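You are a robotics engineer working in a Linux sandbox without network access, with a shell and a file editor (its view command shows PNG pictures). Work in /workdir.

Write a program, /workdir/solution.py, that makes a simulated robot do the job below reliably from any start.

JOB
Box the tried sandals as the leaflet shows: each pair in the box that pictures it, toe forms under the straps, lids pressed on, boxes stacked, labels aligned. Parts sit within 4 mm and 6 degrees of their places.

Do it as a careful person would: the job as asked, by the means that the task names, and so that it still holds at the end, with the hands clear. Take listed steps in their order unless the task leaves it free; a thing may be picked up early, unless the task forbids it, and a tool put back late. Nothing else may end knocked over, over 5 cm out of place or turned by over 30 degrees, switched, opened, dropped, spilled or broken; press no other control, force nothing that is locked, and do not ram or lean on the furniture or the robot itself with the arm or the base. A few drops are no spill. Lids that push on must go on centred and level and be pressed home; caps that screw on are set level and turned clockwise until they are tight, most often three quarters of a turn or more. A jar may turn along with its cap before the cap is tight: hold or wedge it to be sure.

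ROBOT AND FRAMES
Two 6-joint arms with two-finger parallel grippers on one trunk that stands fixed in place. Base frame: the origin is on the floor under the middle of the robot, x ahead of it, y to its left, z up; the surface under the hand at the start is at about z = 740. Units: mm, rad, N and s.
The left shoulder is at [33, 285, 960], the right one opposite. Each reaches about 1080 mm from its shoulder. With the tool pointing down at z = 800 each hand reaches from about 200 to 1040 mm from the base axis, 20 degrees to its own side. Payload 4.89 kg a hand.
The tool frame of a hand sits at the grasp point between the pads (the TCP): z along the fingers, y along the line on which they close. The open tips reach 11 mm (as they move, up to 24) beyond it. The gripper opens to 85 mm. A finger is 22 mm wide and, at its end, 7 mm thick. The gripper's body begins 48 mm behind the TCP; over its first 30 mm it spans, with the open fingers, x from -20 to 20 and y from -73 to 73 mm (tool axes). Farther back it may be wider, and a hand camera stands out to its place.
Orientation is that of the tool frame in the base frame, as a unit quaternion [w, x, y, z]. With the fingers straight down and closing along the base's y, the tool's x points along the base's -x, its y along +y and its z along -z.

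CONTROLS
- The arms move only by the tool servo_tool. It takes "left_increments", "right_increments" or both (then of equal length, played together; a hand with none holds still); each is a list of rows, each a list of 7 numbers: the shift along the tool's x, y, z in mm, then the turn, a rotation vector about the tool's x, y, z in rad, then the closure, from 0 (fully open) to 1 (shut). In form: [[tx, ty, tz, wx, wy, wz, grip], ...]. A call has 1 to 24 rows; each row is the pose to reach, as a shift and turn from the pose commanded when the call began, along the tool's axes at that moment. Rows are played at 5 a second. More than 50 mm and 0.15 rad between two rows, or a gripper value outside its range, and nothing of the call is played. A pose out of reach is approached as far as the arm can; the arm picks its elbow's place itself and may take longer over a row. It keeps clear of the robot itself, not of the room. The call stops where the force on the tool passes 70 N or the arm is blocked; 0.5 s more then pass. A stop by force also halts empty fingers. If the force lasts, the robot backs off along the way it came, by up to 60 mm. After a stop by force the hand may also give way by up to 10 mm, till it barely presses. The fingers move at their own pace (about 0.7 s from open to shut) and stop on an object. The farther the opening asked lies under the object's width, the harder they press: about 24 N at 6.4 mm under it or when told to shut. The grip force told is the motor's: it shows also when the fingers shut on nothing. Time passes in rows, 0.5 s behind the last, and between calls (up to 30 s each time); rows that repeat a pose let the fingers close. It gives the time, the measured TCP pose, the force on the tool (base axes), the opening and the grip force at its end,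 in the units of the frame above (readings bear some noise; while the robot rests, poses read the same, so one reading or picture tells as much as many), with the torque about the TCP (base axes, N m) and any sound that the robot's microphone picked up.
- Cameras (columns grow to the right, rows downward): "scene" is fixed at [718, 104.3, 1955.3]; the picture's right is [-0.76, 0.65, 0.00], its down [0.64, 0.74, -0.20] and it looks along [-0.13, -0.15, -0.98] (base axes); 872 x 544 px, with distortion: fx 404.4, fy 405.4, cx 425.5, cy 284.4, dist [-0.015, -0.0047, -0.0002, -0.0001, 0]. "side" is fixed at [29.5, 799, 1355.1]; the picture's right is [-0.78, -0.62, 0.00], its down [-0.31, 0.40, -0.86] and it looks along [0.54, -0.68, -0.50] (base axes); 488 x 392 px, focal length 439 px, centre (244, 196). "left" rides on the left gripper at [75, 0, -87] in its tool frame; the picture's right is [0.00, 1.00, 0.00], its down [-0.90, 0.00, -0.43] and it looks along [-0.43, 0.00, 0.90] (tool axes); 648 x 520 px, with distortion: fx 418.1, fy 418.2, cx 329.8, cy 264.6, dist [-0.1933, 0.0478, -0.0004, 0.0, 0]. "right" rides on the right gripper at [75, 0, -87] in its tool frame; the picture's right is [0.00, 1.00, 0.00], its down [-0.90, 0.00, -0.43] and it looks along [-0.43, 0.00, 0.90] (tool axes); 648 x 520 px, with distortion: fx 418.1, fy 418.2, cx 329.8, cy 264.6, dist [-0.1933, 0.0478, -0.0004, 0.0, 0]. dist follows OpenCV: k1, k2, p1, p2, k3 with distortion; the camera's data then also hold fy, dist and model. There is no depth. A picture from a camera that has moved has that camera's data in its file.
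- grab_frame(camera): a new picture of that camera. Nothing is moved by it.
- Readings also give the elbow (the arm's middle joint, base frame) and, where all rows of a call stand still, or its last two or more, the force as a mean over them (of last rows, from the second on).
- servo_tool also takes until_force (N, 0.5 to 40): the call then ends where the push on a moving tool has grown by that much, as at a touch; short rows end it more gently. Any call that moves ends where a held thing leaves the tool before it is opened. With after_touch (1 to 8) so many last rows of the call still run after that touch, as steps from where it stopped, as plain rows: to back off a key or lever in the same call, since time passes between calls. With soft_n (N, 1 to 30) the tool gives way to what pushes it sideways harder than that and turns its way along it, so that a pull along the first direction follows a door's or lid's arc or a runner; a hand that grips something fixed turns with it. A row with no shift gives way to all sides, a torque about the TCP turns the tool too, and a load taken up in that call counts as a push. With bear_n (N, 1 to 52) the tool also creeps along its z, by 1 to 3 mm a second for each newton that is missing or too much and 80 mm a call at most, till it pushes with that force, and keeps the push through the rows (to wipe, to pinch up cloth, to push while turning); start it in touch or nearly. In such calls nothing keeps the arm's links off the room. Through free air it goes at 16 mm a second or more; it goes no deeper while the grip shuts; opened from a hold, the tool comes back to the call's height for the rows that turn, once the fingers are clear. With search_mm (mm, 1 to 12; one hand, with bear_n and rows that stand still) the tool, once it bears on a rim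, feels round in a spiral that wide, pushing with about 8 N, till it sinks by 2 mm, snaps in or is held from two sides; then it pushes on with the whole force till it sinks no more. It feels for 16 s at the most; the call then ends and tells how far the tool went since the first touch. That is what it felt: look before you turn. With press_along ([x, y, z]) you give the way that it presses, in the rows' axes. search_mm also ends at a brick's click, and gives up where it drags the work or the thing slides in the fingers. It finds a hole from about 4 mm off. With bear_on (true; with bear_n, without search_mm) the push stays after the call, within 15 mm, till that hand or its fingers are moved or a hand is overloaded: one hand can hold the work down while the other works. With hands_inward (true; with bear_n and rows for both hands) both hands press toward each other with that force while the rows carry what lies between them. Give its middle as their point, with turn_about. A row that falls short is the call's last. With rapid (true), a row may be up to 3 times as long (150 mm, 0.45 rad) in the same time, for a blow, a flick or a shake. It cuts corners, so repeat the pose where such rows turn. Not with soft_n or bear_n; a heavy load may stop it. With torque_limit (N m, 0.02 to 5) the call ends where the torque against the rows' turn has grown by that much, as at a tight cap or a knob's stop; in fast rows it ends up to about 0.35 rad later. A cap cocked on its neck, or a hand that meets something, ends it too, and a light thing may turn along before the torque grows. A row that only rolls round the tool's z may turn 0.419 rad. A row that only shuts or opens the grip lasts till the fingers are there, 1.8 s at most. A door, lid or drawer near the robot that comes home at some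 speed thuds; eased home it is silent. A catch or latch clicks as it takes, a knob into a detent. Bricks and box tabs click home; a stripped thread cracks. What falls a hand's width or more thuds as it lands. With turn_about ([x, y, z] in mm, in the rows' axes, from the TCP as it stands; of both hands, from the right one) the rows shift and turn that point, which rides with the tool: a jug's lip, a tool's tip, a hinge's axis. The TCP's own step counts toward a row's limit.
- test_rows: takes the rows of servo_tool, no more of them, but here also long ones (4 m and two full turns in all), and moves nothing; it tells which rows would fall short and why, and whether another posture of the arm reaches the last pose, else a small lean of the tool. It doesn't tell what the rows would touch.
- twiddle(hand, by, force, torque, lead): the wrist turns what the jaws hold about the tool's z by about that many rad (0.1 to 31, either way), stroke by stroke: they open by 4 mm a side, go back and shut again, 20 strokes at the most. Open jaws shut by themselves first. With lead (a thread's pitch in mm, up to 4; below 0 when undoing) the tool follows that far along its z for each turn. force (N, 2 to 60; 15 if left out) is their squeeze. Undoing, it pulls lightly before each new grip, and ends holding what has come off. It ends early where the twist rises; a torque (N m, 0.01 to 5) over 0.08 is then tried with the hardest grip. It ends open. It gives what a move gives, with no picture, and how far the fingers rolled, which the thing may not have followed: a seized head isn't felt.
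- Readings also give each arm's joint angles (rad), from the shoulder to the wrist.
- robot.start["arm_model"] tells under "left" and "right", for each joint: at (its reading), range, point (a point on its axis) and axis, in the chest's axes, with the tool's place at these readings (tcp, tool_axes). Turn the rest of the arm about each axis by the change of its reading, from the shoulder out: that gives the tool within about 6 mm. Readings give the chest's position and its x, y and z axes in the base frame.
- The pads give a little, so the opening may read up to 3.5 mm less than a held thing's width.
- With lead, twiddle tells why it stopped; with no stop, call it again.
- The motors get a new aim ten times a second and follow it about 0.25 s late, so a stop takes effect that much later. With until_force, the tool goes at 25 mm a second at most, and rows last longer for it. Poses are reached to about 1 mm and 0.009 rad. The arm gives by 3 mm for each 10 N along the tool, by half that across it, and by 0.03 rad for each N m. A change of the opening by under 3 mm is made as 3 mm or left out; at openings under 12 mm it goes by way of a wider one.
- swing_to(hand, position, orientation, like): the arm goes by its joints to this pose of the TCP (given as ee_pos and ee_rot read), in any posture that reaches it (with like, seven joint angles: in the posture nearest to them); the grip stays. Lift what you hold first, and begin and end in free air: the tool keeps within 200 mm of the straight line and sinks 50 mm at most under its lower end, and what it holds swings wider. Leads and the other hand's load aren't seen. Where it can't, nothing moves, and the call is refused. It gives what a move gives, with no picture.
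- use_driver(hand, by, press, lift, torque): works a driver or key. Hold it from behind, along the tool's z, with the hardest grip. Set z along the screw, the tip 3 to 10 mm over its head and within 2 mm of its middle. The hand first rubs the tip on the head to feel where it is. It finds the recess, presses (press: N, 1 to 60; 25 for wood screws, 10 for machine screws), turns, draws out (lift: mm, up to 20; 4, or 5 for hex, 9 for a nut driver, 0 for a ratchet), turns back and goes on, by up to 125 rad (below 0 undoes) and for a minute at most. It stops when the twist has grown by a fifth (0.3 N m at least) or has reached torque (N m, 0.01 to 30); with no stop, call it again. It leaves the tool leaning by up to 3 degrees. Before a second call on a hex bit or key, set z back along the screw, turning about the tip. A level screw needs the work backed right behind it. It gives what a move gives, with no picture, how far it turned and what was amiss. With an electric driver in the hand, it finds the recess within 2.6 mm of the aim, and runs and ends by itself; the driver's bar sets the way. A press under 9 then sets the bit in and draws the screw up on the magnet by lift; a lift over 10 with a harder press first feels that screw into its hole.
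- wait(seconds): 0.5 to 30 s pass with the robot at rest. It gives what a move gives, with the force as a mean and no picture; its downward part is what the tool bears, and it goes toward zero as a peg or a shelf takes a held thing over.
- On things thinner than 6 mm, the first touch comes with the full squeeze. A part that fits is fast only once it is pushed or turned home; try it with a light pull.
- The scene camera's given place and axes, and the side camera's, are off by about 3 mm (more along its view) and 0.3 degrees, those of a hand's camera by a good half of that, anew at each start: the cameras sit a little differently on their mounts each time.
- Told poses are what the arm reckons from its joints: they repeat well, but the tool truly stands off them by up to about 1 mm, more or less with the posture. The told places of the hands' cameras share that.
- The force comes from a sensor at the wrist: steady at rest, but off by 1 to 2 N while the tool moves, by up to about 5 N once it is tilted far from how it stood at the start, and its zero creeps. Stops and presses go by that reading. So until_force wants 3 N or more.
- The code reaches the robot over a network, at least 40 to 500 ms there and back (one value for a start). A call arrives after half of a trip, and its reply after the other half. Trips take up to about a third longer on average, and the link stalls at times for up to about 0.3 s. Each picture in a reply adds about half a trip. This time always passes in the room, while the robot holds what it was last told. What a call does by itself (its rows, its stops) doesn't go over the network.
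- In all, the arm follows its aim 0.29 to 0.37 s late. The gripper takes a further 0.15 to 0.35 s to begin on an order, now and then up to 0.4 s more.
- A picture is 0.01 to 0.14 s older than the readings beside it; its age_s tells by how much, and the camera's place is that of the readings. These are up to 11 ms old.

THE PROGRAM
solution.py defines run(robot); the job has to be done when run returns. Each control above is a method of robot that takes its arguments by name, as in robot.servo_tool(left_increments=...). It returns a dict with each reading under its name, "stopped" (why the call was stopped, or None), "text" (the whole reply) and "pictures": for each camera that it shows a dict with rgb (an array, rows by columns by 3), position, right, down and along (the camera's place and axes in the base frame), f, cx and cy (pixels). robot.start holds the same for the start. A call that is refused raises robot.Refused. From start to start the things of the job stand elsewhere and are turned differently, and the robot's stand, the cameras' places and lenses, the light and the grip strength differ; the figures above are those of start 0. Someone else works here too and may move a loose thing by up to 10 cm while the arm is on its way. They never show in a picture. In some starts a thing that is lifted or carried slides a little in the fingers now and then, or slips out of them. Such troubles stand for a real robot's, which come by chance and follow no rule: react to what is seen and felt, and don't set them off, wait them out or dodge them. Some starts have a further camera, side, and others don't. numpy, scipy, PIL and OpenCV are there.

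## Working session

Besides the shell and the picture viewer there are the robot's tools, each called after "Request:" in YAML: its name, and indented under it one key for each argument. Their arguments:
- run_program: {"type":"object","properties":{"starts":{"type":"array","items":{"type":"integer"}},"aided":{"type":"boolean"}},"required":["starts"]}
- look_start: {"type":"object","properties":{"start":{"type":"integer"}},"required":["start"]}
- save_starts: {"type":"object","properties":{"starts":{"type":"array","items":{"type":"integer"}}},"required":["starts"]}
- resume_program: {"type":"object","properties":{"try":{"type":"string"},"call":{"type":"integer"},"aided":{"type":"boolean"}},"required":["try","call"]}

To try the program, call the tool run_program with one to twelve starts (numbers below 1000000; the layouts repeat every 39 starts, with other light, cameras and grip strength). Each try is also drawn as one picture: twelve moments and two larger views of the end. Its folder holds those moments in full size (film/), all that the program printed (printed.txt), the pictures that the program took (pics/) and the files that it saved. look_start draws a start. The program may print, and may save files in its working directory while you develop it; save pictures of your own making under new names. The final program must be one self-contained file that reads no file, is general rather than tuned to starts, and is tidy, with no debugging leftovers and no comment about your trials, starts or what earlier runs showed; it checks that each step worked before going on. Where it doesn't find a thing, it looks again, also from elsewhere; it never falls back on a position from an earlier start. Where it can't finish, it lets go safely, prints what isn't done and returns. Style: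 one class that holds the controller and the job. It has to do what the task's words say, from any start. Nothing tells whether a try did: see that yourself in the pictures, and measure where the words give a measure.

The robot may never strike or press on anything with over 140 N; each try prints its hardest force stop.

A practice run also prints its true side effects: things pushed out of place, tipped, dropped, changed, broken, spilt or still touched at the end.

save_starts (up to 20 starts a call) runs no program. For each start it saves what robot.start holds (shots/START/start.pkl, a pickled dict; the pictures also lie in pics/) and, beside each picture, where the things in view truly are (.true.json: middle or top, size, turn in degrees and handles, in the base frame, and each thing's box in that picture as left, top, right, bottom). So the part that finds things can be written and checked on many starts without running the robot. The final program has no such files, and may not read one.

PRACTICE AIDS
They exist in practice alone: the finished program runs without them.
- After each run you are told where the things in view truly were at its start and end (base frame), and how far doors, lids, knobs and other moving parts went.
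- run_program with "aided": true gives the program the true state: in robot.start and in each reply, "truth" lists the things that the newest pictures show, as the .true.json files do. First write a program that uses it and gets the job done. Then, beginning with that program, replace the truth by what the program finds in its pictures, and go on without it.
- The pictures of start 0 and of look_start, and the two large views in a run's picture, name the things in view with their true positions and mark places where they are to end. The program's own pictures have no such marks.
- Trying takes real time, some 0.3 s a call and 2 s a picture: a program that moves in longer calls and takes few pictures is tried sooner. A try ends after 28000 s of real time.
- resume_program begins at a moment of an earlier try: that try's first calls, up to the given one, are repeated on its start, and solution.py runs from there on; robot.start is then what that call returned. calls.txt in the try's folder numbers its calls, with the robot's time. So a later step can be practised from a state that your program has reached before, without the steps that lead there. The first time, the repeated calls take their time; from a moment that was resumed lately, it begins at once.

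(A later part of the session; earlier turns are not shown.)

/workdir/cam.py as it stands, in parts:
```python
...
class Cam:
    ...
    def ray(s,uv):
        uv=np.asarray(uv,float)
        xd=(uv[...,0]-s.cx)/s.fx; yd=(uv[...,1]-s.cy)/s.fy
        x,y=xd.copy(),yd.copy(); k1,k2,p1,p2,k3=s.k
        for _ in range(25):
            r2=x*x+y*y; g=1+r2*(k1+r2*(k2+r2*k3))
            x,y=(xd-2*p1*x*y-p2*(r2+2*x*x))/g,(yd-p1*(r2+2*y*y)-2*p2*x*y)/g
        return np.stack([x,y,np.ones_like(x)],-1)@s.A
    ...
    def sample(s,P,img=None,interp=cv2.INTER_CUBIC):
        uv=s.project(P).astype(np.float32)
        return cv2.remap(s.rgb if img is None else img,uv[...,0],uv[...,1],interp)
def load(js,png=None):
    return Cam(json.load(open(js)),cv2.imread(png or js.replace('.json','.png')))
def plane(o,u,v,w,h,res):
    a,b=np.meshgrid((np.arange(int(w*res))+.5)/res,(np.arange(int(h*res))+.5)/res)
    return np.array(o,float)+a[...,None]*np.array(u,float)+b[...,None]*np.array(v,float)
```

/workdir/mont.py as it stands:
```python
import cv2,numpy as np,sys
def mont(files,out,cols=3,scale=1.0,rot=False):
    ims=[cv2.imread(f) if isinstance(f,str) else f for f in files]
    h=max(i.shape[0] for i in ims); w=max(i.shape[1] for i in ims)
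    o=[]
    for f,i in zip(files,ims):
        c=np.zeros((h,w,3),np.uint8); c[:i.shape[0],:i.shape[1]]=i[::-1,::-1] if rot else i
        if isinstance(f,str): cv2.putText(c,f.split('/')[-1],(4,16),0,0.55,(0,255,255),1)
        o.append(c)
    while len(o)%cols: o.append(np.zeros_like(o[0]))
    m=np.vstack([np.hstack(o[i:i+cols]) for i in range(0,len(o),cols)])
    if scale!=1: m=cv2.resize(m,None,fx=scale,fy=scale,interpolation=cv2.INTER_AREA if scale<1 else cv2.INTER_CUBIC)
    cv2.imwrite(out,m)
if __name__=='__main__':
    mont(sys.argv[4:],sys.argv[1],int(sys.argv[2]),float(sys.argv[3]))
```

View /workdir/tmp/m.png

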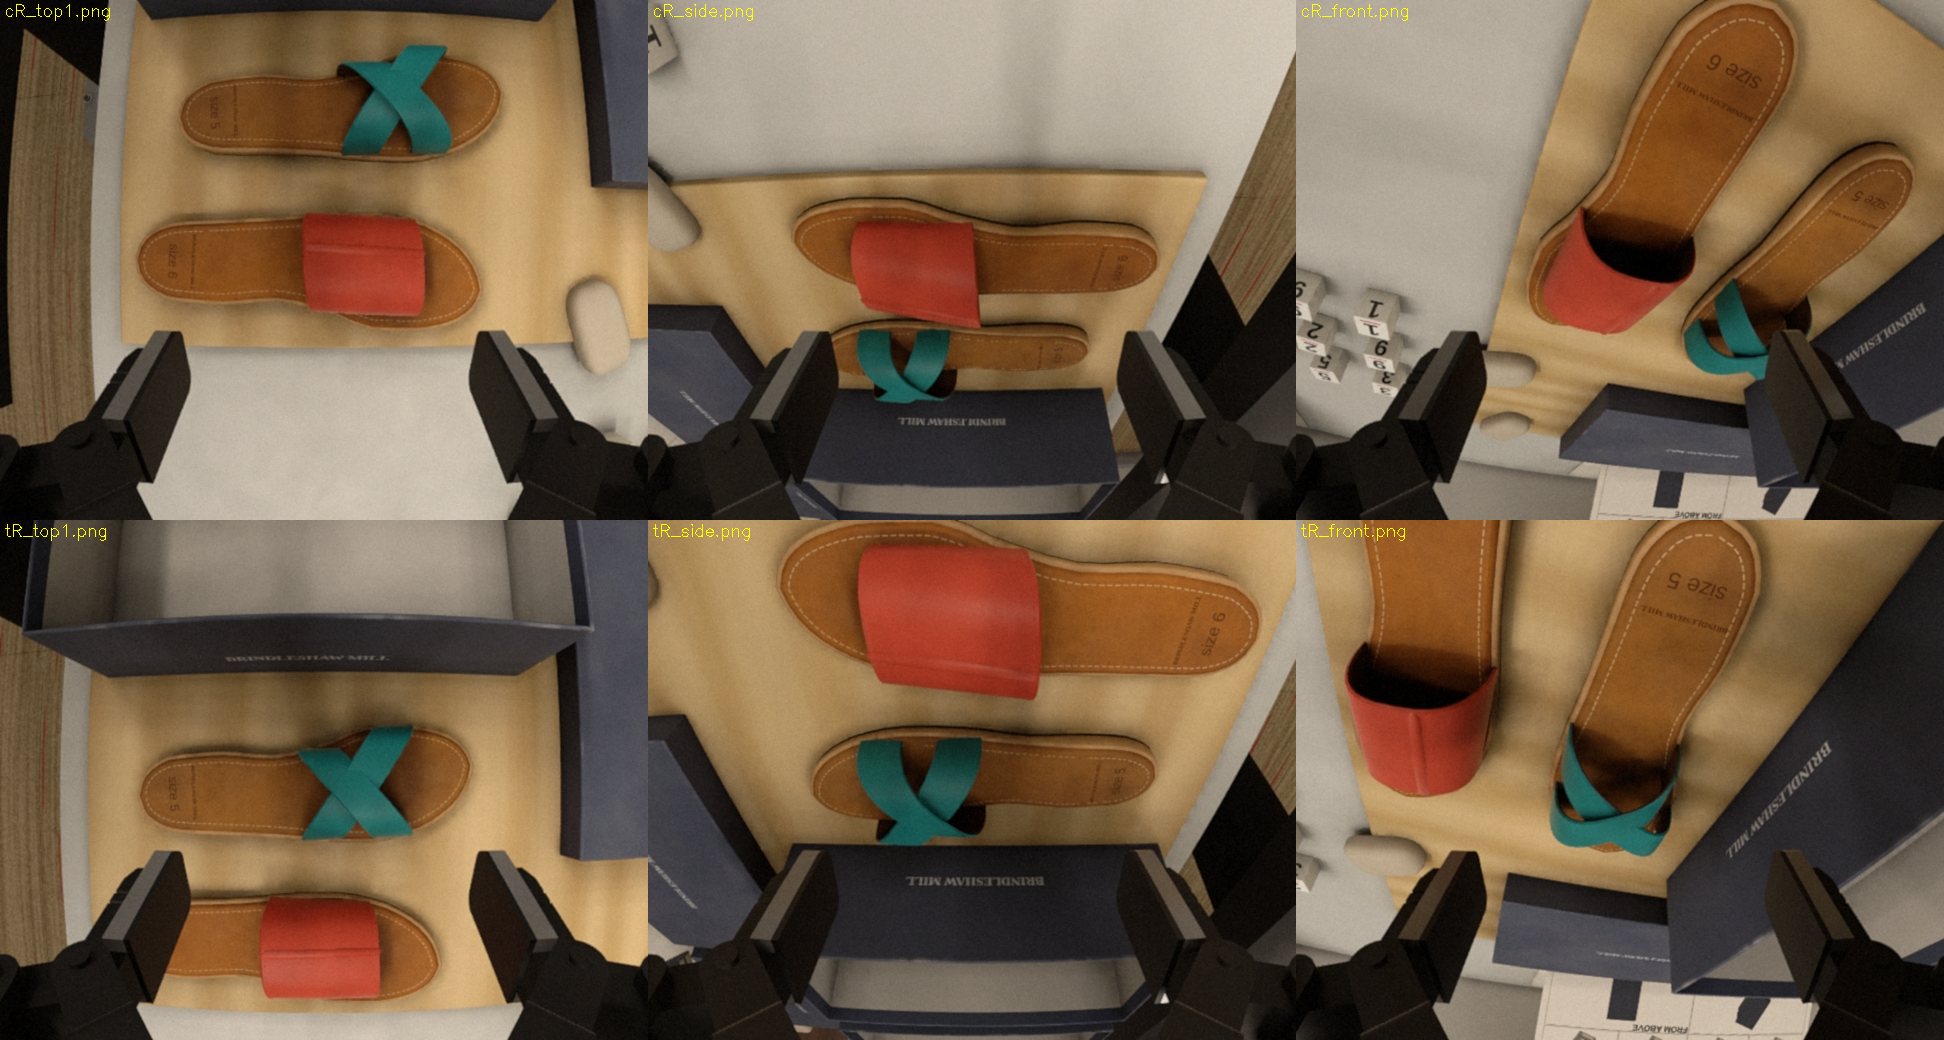

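View /workdir/tmp/m2.png

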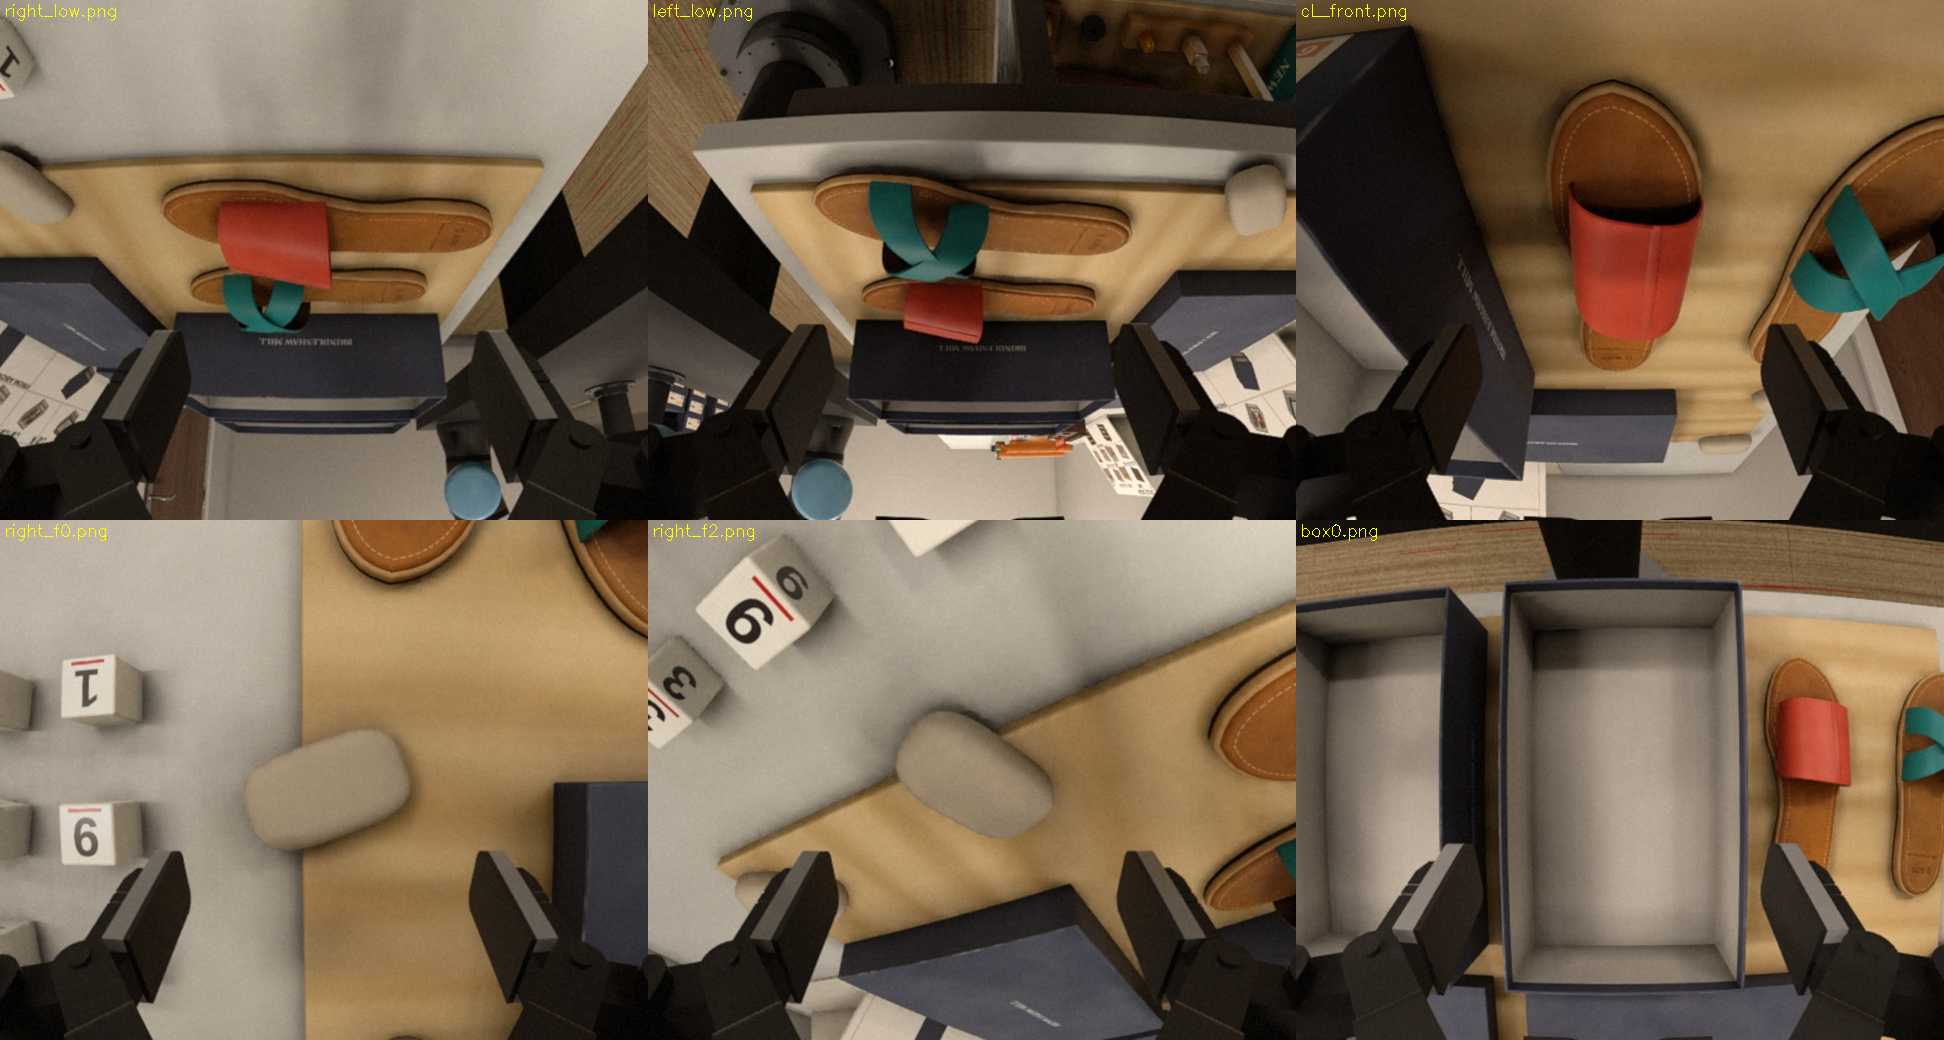

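```bash
cd /workdir; cat > m1.py <<'E'
from cam import *
from mont import mont
d='runs/006_start2/'
S={'cR':(413,-439,-3),'tR':(437,-330,3),'cL':(437,221,177),'tL':(437,357,172)}
def grid(n,z,res,x0=-135,x1=135,y0=-55,y1=55):
    x,y,a=S[n]; a=np.radians(a); u=np.array([np.cos(a),np.sin(a),0]); v=np.array([-np.sin(a),np.cos(a),0])
    return plane(np.array([x,y,z])+u*x0+v*y1,u,-v,x1-x0,y1-y0,res)
if __name__=='__main__':
  for n in S:
    C=[load(d+f'{n}_{k}.json') for k in('top0','top1','top2','side','front')]
    for (x0,x1) in((-105,-60),(-60,-10),(85,112)):
        out=[]
        for z in np.arange(754,768,0.5):
            G=[cv2.cvtColor(c.sample(grid(n,z,3,x0,x1,-24,24)),6).astype(np.float32) for c in C[:4]]
            G=[cv2.GaussianBlur(g,(0,0),1.5)-cv2.GaussianBlur(g,(0,0),6) for g in G]
            out.append((sum((G[i]*G[j]).sum()/np.sqrt((G[i]**2).sum()*(G[j]**2).sum()) for i in range(4) for j in range(i))/6,z))
        print(n,x0,max(out))
  ims=[]
  for n in S:
    im=load(d+f'{n}_top0.json').sample(grid(n,760,4))
    for x in range(-120,121,20): cv2.line(im,((x+135)*4,0),((x+135)*4,440),(255,255,255) if x else (0,255,0),1)
    for y in range(-40,41,20): cv2.line(im,(0,(55-y)*4),(1080,(55-y)*4),(255,255,255) if y else (0,255,0),1)
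    ims.append(im)
  mont(ims,'tmp/m.png',2,0.9)
E
python3 m1.py
```

```text
cR -105 (np.float32(0.22694303), np.float64(766.0))
cR -60 (np.float32(0.16715686), np.float64(766.0))
cR 85 (np.float32(0.1443143), np.float64(760.5))
tR -105 (np.float32(0.16729747), np.float64(766.5))
tR -60 (np.float32(0.17823721), np.float64(754.0))
tR 85 (np.float32(0.17363727), np.float64(760.5))
cL -105 (np.float32(0.20636804), np.float64(754.0))
cL -60 (np.float32(0.1290248), np.float64(754.0))
cL 85 (np.float32(0.2158116), np.float64(767.0))
tL -105 (np.float32(0.16782205), np.float64(762.0))
tL -60 (np.float32(0.21345766), np.float64(760.0))
tL 85 (np.float32(0.11576698), np.float64(759.5))
```

View /workdir/tmp/m.png

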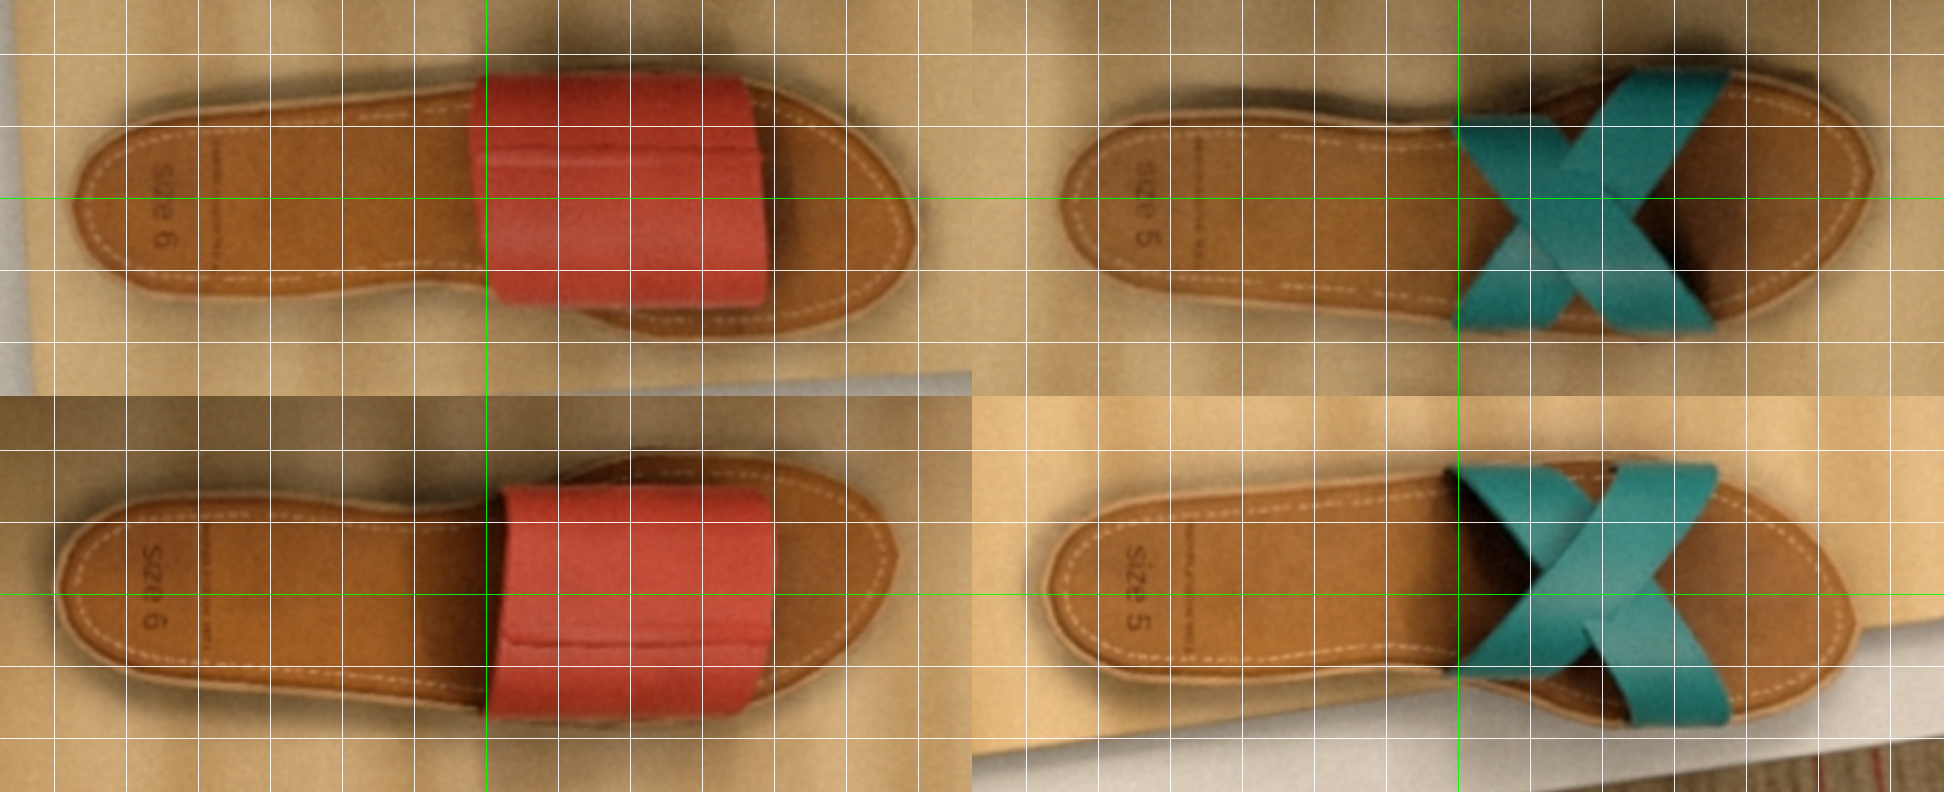

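```bash
cd /workdir; cat > ba.py <<'E'
from cam import *
import glob,pickle,copy
from scipy.spatial.transform import Rotation as Rot
from scipy.optimize import least_squares
def corrected(c,v):
    c=copy.copy(c); c.p=c.p+c.A.T@v[:3]; c.A=Rot.from_rotvec(v[3:6]/300).as_matrix()@c.A; return c
def pairs(C,maxn=60):
    sift=cv2.SIFT_create(1500,contrastThreshold=0.015)
    F=[]
    for c in C:
        g=cv2.cvtColor(c.rgb,6); m=np.full(g.shape,255,np.uint8); m[315:,:205]=0; m[315:,455:]=0; m[495:]=0
        k,d=sift.detectAndCompute(g,m); F.append((np.array([q.pt for q in k]),d))
    bf=cv2.BFMatcher(); out=[]
    for i in range(len(C)):
        for j in range(i):
            M=[a for a,b in bf.knnMatch(F[i][1],F[j][1],k=2) if a.distance<0.7*b.distance]
            if len(M)<4: continue
            a=F[i][0][[m.queryIdx for m in M]]; b=F[j][0][[m.trainIdx for m in M]]
            e,P=gap(C[i],C[j],a,b); ok=(np.abs(e)<7)&(P[:,2]>730)&(P[:,2]<900)
            if ok.sum()>=3: out.append((i,j,a[ok][:maxn],b[ok][:maxn]))
    return out
def gap(c1,c2,a,b):
    r1=c1.ray(a); r2=c2.ray(b); n=np.cross(r1,r2); nn=np.linalg.norm(n,axis=1); d=c2.p-c1.p
    t=np.einsum('ij,ij->i',np.cross(d,r2),n)/nn**2
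    return (n@d)/nn, c1.p+r1*t[:,None]
if __name__=='__main__':
    d='runs/006_start2/'; out={}
    for h,pats in (('right',('cR*','tR*','right*')),('left',('cL*','tL*','left*','box*','lid*'))):
        N=[f for p in pats for f in sorted(glob.glob(d+p+'.json'))]
        C=[load(f) for f in N]; PR=pairs(C)
        def res(v):
            CC=[corrected(c,v) for c in C]
            return np.concatenate([gap(CC[i],CC[j],a,b)[0] for i,j,a,b in PR]+[v*0.1])
        r=least_squares(res,np.zeros(6),loss='cauchy',f_scale=0.5)
        print(h,len(PR),len(r.fun),np.round(r.x,2),np.median(np.abs(res(np.zeros(6)))),np.median(np.abs(r.fun)))
        out[h]=r.x
        CC=[corrected(c,r.x) for c in C]
        for i,j,a,b in PR[:0]: print(N[i],N[j],len(a),np.median(gap(CC[i],CC[j],a,b)[0]))
        P=np.concatenate([gap(CC[i],CC[j],a,b)[1][np.abs(gap(CC[i],CC[j],a,b)[0])<0.6] for i,j,a,b in PR if np.linalg.norm(C[i].p-C[j].p)>80])
        print(np.histogram(P[:,2],np.arange(735,805,2))[0])
    pickle.dump(out,open('tmp/cal6.pkl','wb'))
E
python3 ba.py
```

```text
right 54 621 [-0.02 -1.75  0.81 -0.1  -0.41 -0.31] 1.0288166018606335 0.5367419844881922
[ 2  2  3  1  4  7  6  5  3  7  7  5  9  7 56 15 18  1  2  3  5  5 10 20
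 21  5  1  4  1  0  2  1  0  0]
left 47 530 [ 1.01  0.42 -0.42 -0.56 -0.59  0.1 ] 1.386465051521775 0.5259712385428603
[ 0  0  1  0  1  4  8  6  3  0  1  4  3  5 48 22  2  1  0  0  3 12  1  2
  2  0  0  0  0  0  0  1  2  0]
```

```bash
cd /workdir; cat > m2.py <<'E'
from m1 import *
from ba import corrected
import pickle
cal=pickle.load(open('tmp/cal6.pkl','rb'))
def L(n,k): return corrected(load(d+f'{n}_{k}.json'),cal['right' if n in('cR','tR','right') else 'left'])
if __name__=='__main__':
  ims=[]
  for n,k in (('cR','top1'),('cR','top2'),('cL','top1'),('cR','side')):
    im=L(n,k).sample(grid(n,764.5,7,-130,130,-48,48))
    if n=='cL': im=im[::-1].copy()
    im=cv2.convertScaleAbs(im,alpha=1.4)
    for x in range(-120,121,10):
      for y in range(-40,41,10): cv2.circle(im,((x+130)*7,(48-y)*7),2,(255,255,255) if x and y else (0,255,0),-1)
    ims.append(im)
  mont(ims[:3],'tmp/m.png',1,0.9)
  a=cv2.imread(d+'right_low.png')[150:320,140:510][::-1,::-1]; b=cv2.imread(d+'tR_front.png')[0:340,0:480][::-1,::-1]
  mont([cv2.resize(a,None,fx=4,fy=4,interpolation=cv2.INTER_CUBIC),cv2.resize(b,None,fx=2.5,fy=2.5,interpolation=cv2.INTER_CUBIC)],'tmp/m2.png',1,0.8)
E
python3 m2.py
```

```text
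(no output)
```

View /workdir/tmp/m.png

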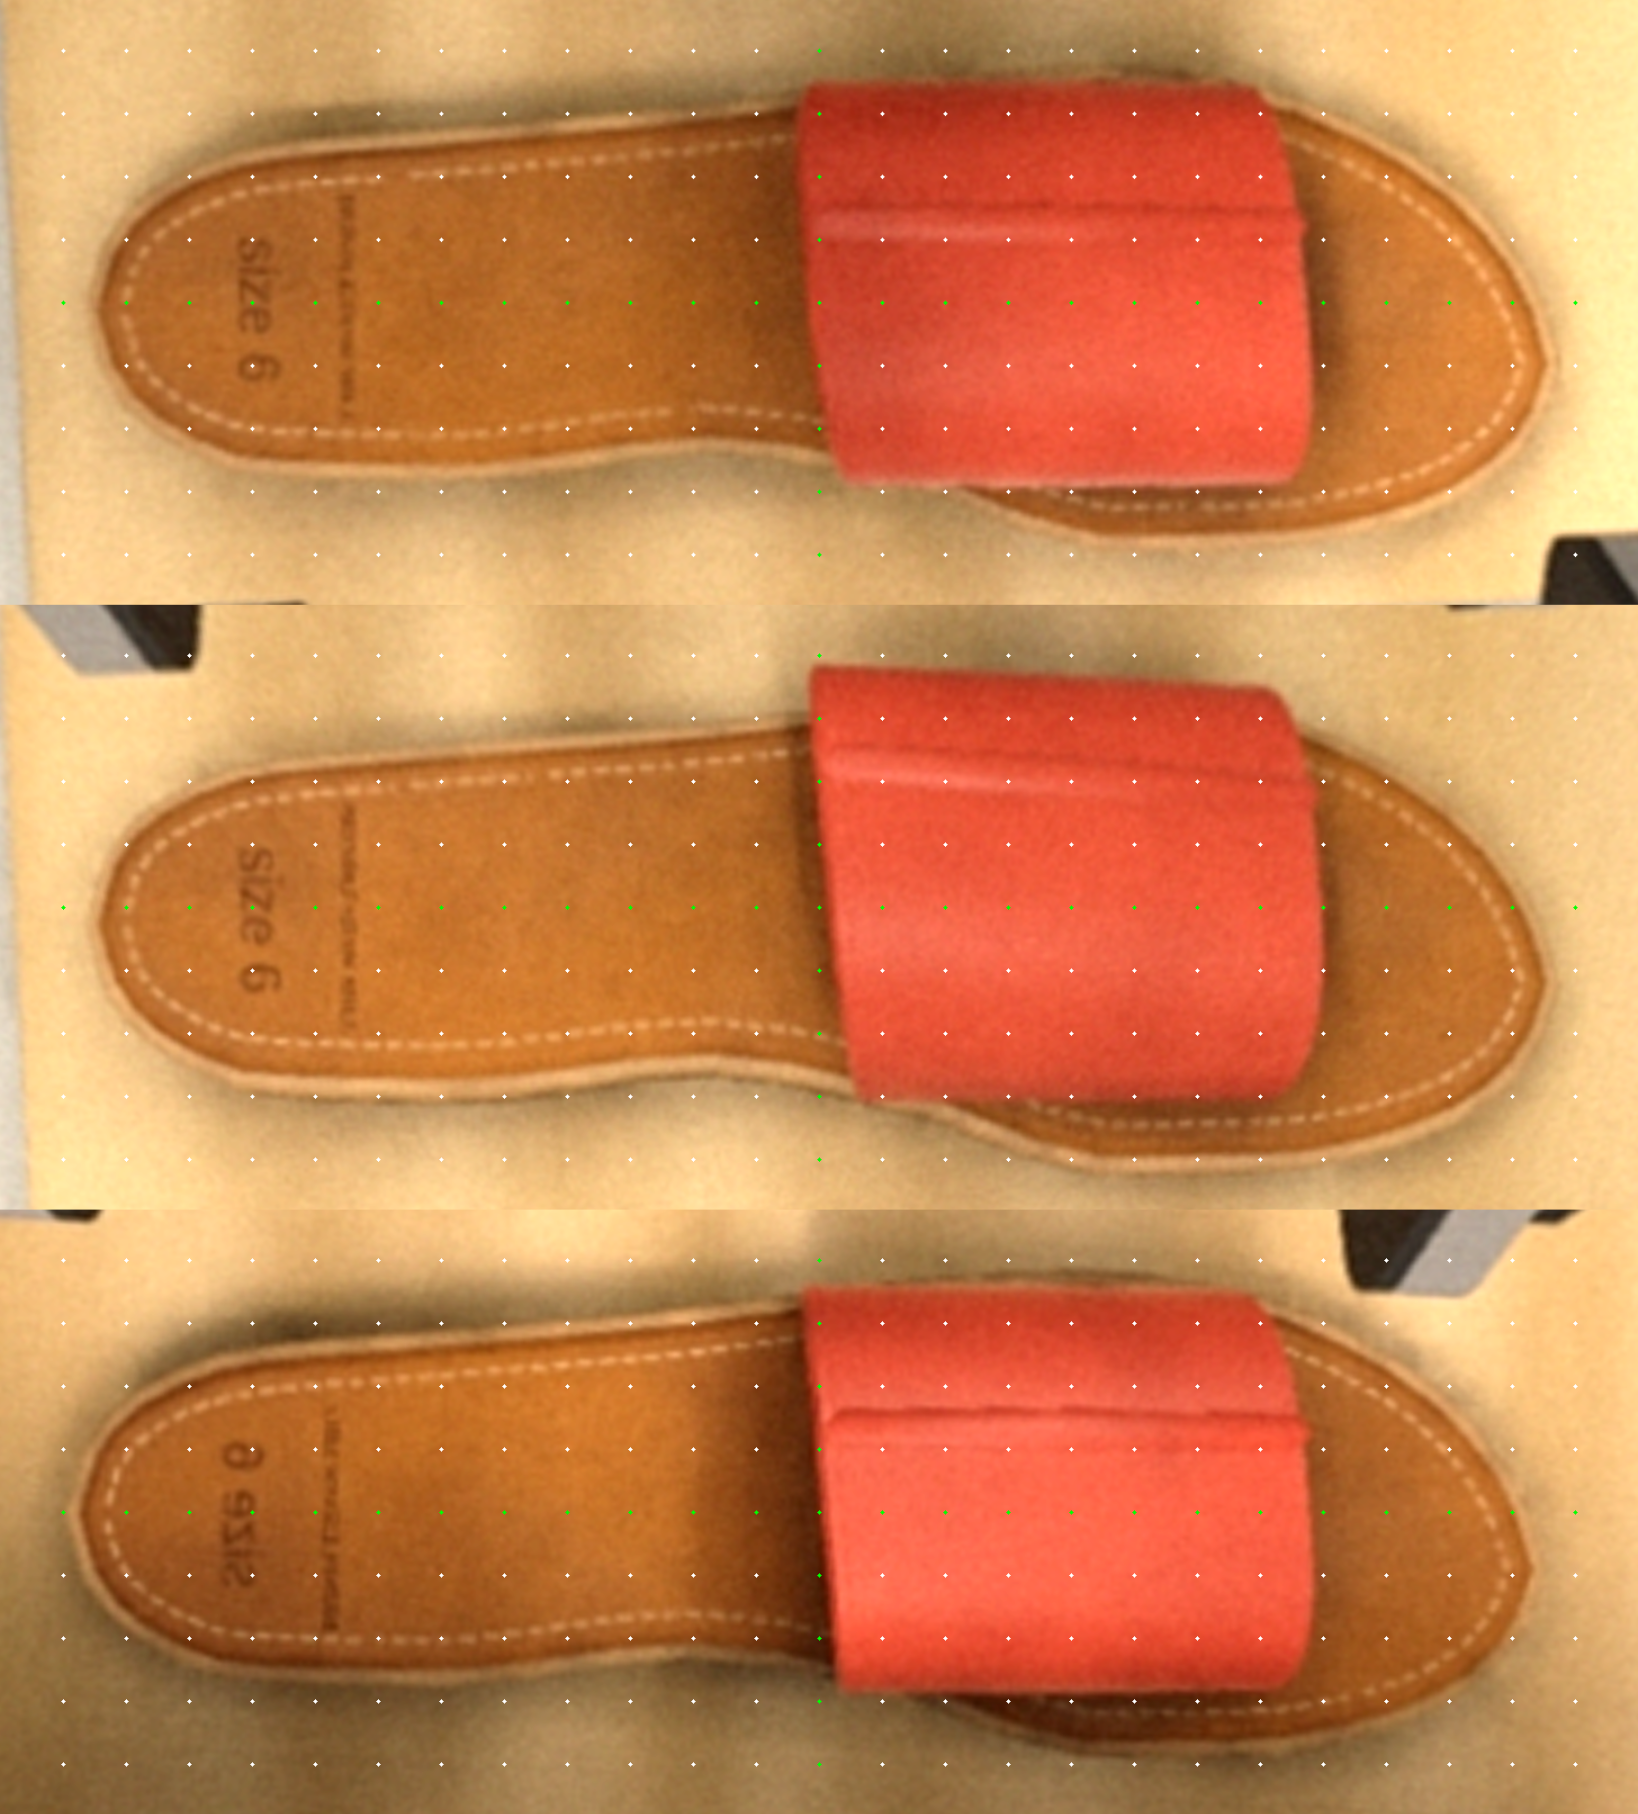

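View /workdir/tmp/m2.png

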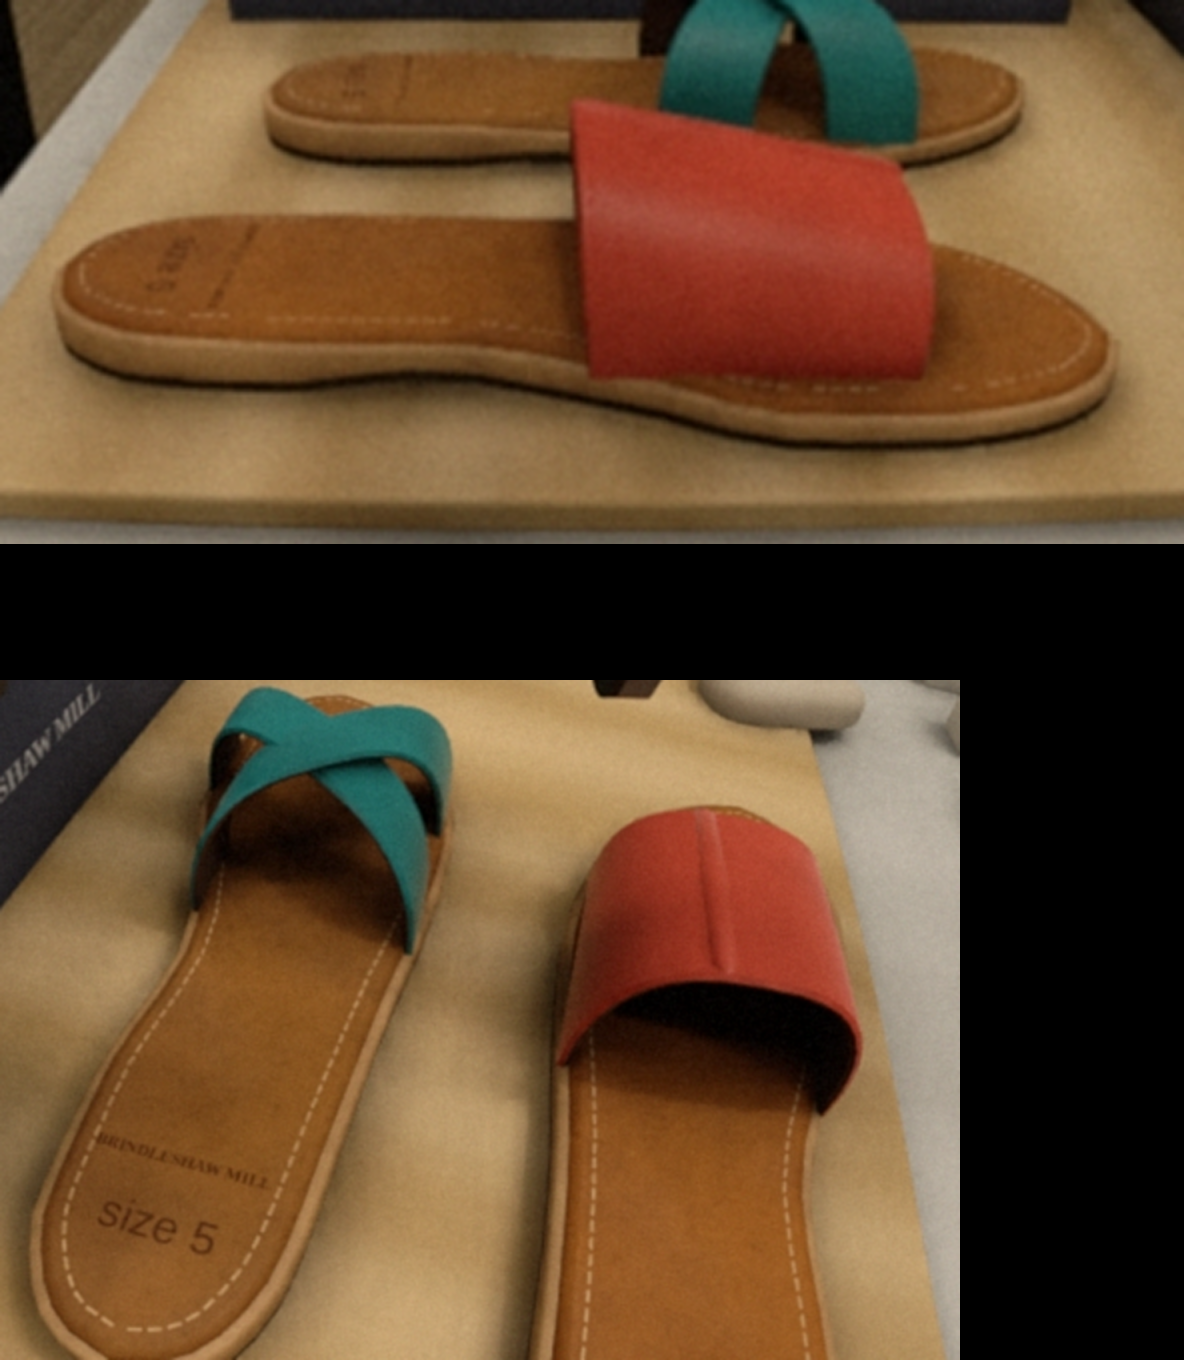

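```bash
cd /workdir; python3 mont.py tmp/m.png 2 1 tmp/p4.png tmp/p5.png tmp/p8.png tmp/p6.png
```

```text
(no output)
```

View /workdir/tmp/m.png

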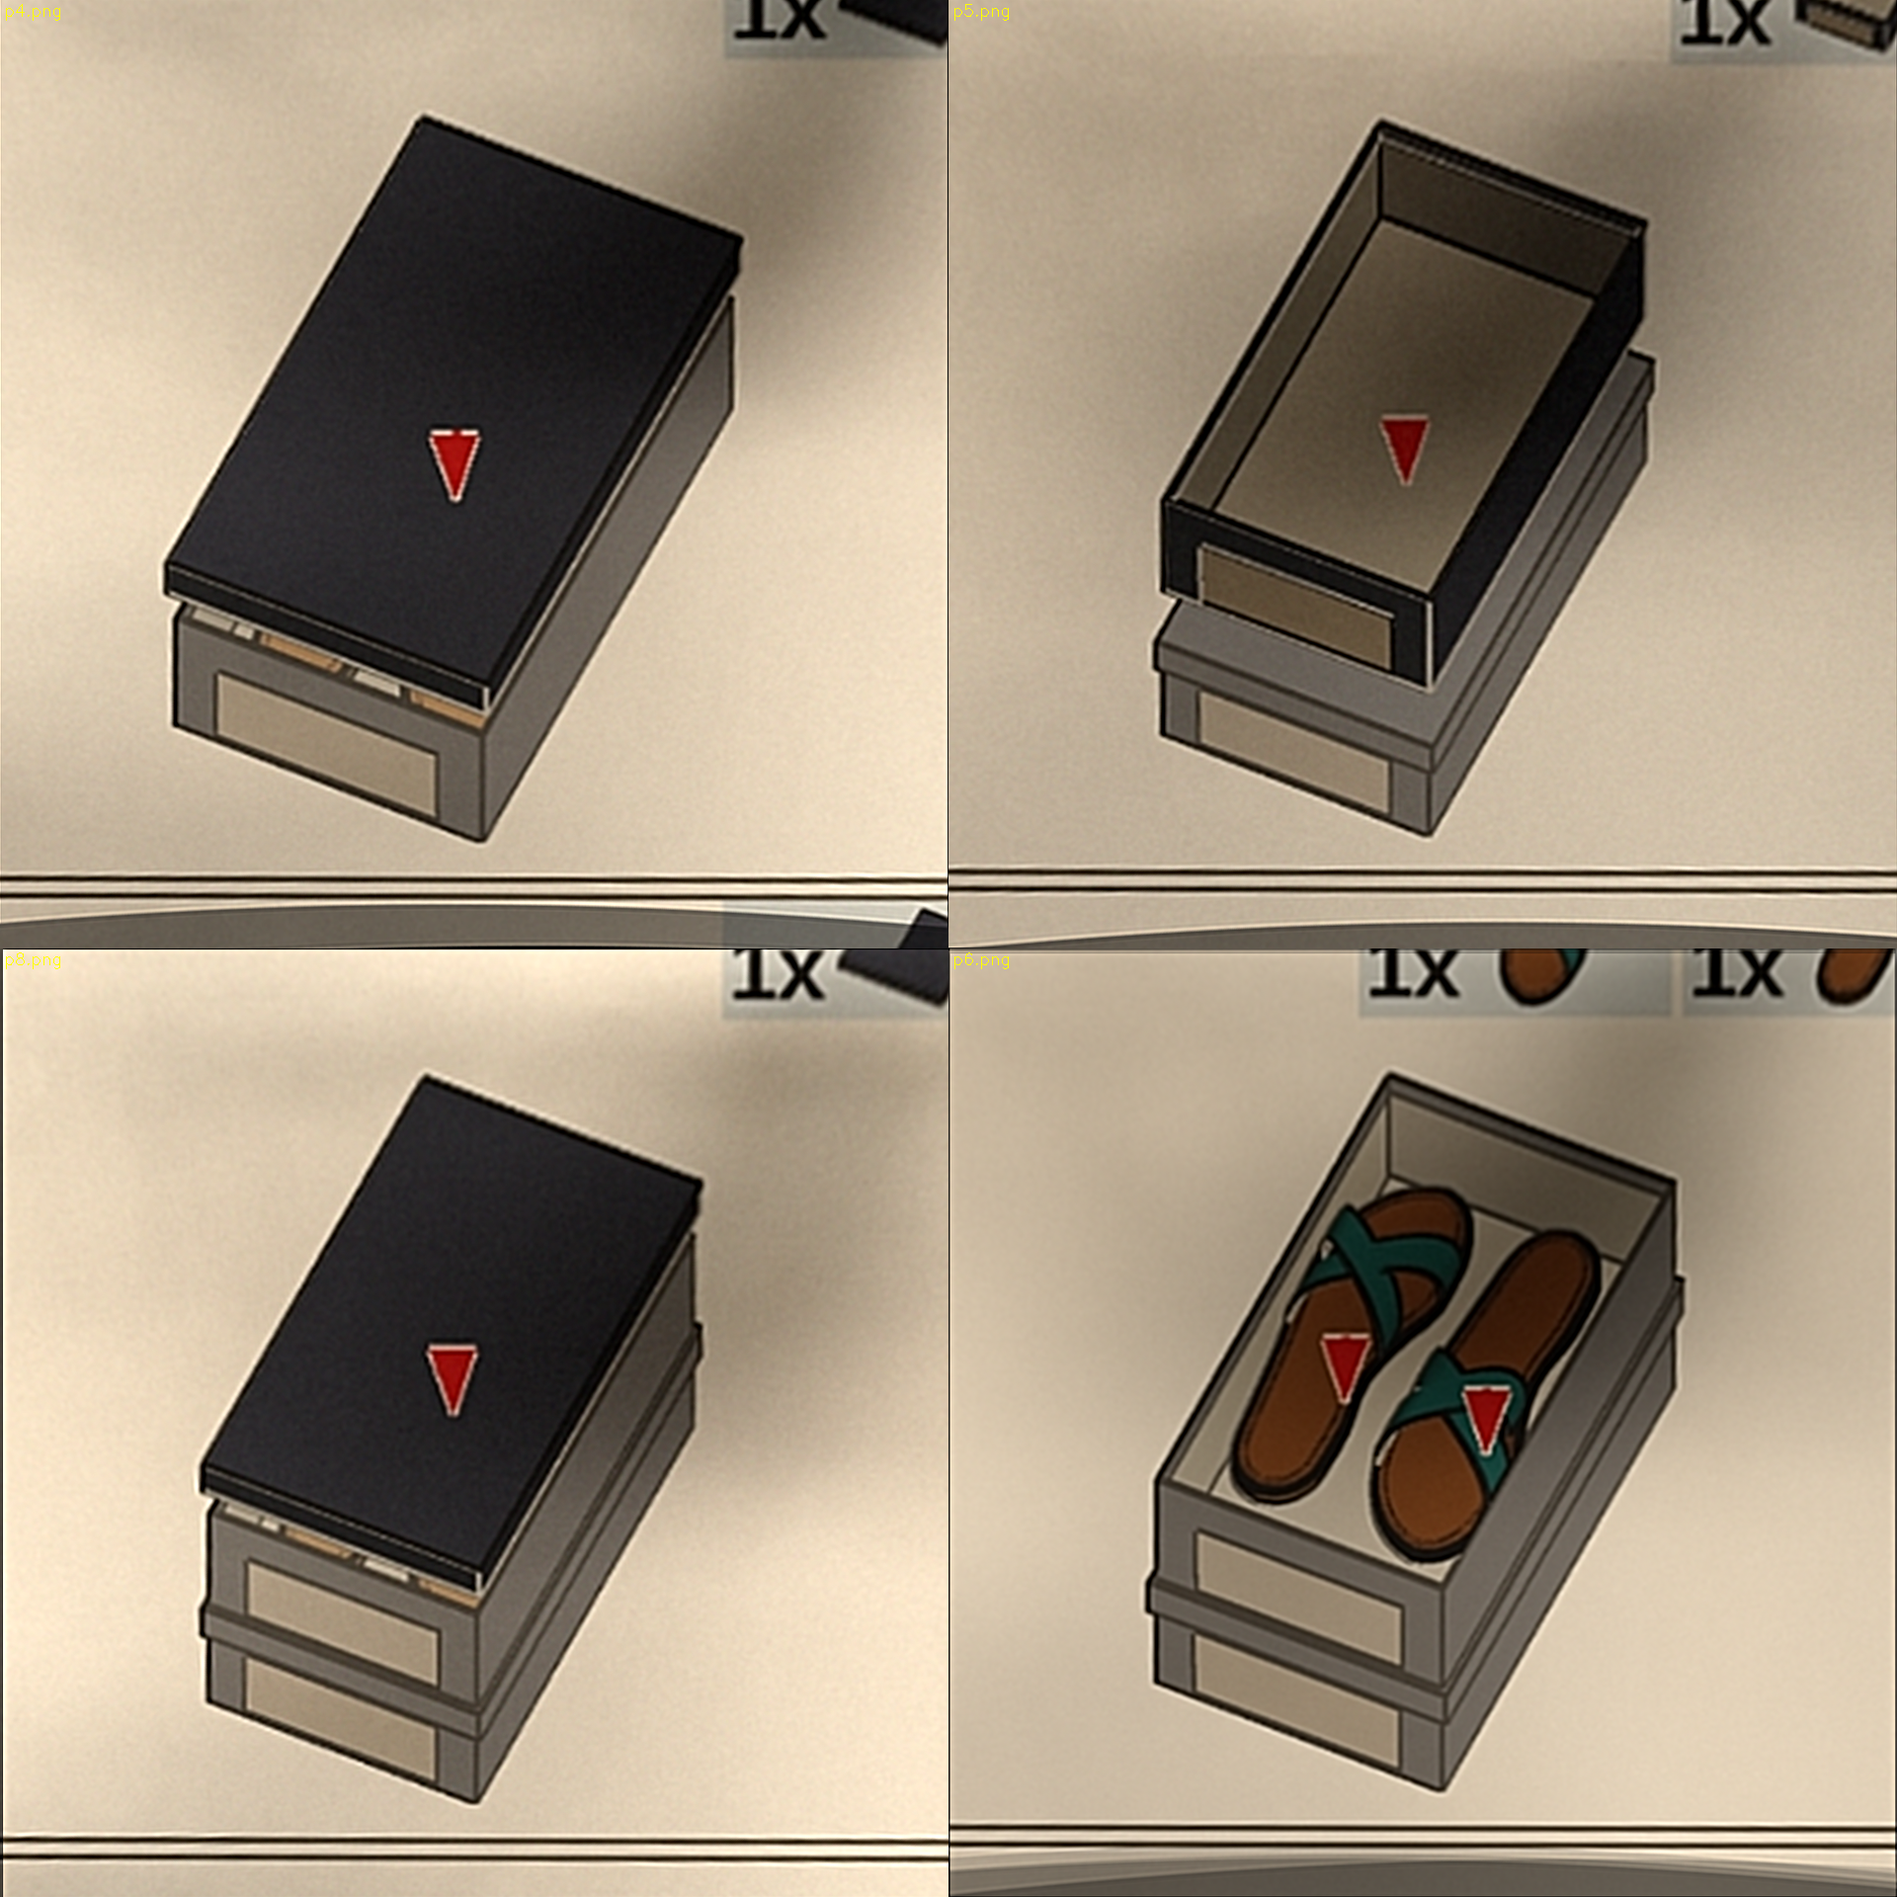

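```bash
cd /workdir; cat > lf.py <<'E'
import cv2,numpy as np,pickle
from scipy.ndimage import map_coordinates,gaussian_filter
from scipy.optimize import least_squares
# corner guesses: (X,Y,Z)->pixel
G={'p3':[((150,87,96),(444,117)),((150,-87,96),(781,246)),((-150,-87,96),(506,724)),((-150,87,96),(166,598)),((-150,87,0),(166,716)),((-150,-87,0),(505,846)),((150,-87,0),(781,372))],
'p2':[((150,87,96),(445,116)),((150,-87,96),(781,244)),((-150,-87,96),(507,720)),((-150,87,96),(168,595)),((-150,87,0),(168,713)),((-150,-87,0),(506,842)),((150,-87,0),(781,368))],
'p7':[((150,87,194),(446,129)),((150,-87,194),(735,239)),((-150,-87,194),(499,653)),((-150,87,194),(208,545)),((-150,87,0),(205,750)),((-150,-87,0),(497,861)),((150,-87,0),(735,450))],
'p6':[((150,87,194),(447,127)),((150,-87,194),(737,236)),((-150,-87,194),(501,643)),((-150,87,194),(211,537)),((-150,87,0),(209,742)),((-150,-87,0),(500,852)),((150,-87,0),(737,445))]}
E=[(0,1),(1,2),(2,3),(3,0),(3,4),(4,5),(5,6),(6,1),(2,5)]
M={}
for n,g in G.items():
    im=cv2.imread(f'tmp/{n}.png'); gr=gaussian_filter(cv2.cvtColor(im,6).astype(float),0.8)
    P=np.array([a for a,b in g],float); U=np.array([b for a,b in g],float)
    rows=[];rhs=[]
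    for i,j in E:
        d=U[j]-U[i]; nn=np.array([-d[1],d[0]])/np.linalg.norm(d)
        offs=[]
        for t in np.linspace(.1,.9,15):
            q=U[i]+t*d; s=np.arange(-5,5.01,.25)
            v=np.mean([map_coordinates(gr,((q+k*d/np.linalg.norm(d))[None]+s[:,None]*nn).T[::-1],order=3) for k in range(-4,5)],0)
            o=s[np.argmin(v)]; offs.append(o)
            p=np.append(P[i]+t*(P[j]-P[i]),1); rows.append(np.concatenate([nn[0]*p,nn[1]*p])); rhs.append(nn@q+o)
    rows=np.array(rows);rhs=np.array(rhs)
    r=least_squares(lambda v:rows@v-rhs,np.linalg.lstsq(rows,rhs,rcond=None)[0],loss='soft_l1',f_scale=.7)
    A=r.x.reshape(2,4); M[n]=A
    print(n,np.round(A,3).tolist(),'res',np.round(r.fun.reshape(9,-1).mean(1),1))
pickle.dump(M,open('tmp/leafM.pkl','wb'))
def rect(n,z,res=5):
    A=M[n]; im=cv2.imread(f'tmp/{n}.png')
    X,Y=np.meshgrid(np.arange(-160*res,160*res)/res,np.arange(95*res,-95*res,-1)/res)
    P=np.stack([X,Y,X*0+z,X*0+1],-1)@A.T
    o=cv2.remap(im,P[...,0].astype('f4'),P[...,1].astype('f4'),cv2.INTER_CUBIC)
    for x in range(-150,151,10):
        for y in range(-90,91,10): cv2.circle(o,((x+160)*res,(95-y)*res),2,(255,255,255) if x and y else (0,255,0),-1)
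    return o
cv2.imwrite('tmp/m.png',np.vstack([rect('p3',17),rect('p7',98+17)]))
E
python3 lf.py
```

```text
p3 [[0.915, -1.943, 0.005, 472.84], [-1.592, -0.739, -1.251, 542.759]] res [ 0.1 -0.7 -0.1 -1.  -0.9  0.2 -0.3  0.3  0.1]
p2 [[0.911, -1.931, 0.004, 473.705], [-1.583, -0.735, -1.248, 540.052]] res [ 0.1 -0.8 -0.  -0.9 -0.8  0.1 -0.3  0.2  0.2]
p7 [[0.786, -1.67, 0.001, 469.394], [-1.371, -0.636, -1.07, 599.877]] res [ 0.1 -0.6 -0.  -0.5 -0.9  0.1 -0.2 -1.2  0.2]
p6 [[0.781, -1.657, 0.001, 471.955], [-1.358, -0.629, -1.063, 593.162]] res [ 0.  -0.7 -0.1 -0.5 -1.4  0.1 -0.2 -1.3  0.5]
```

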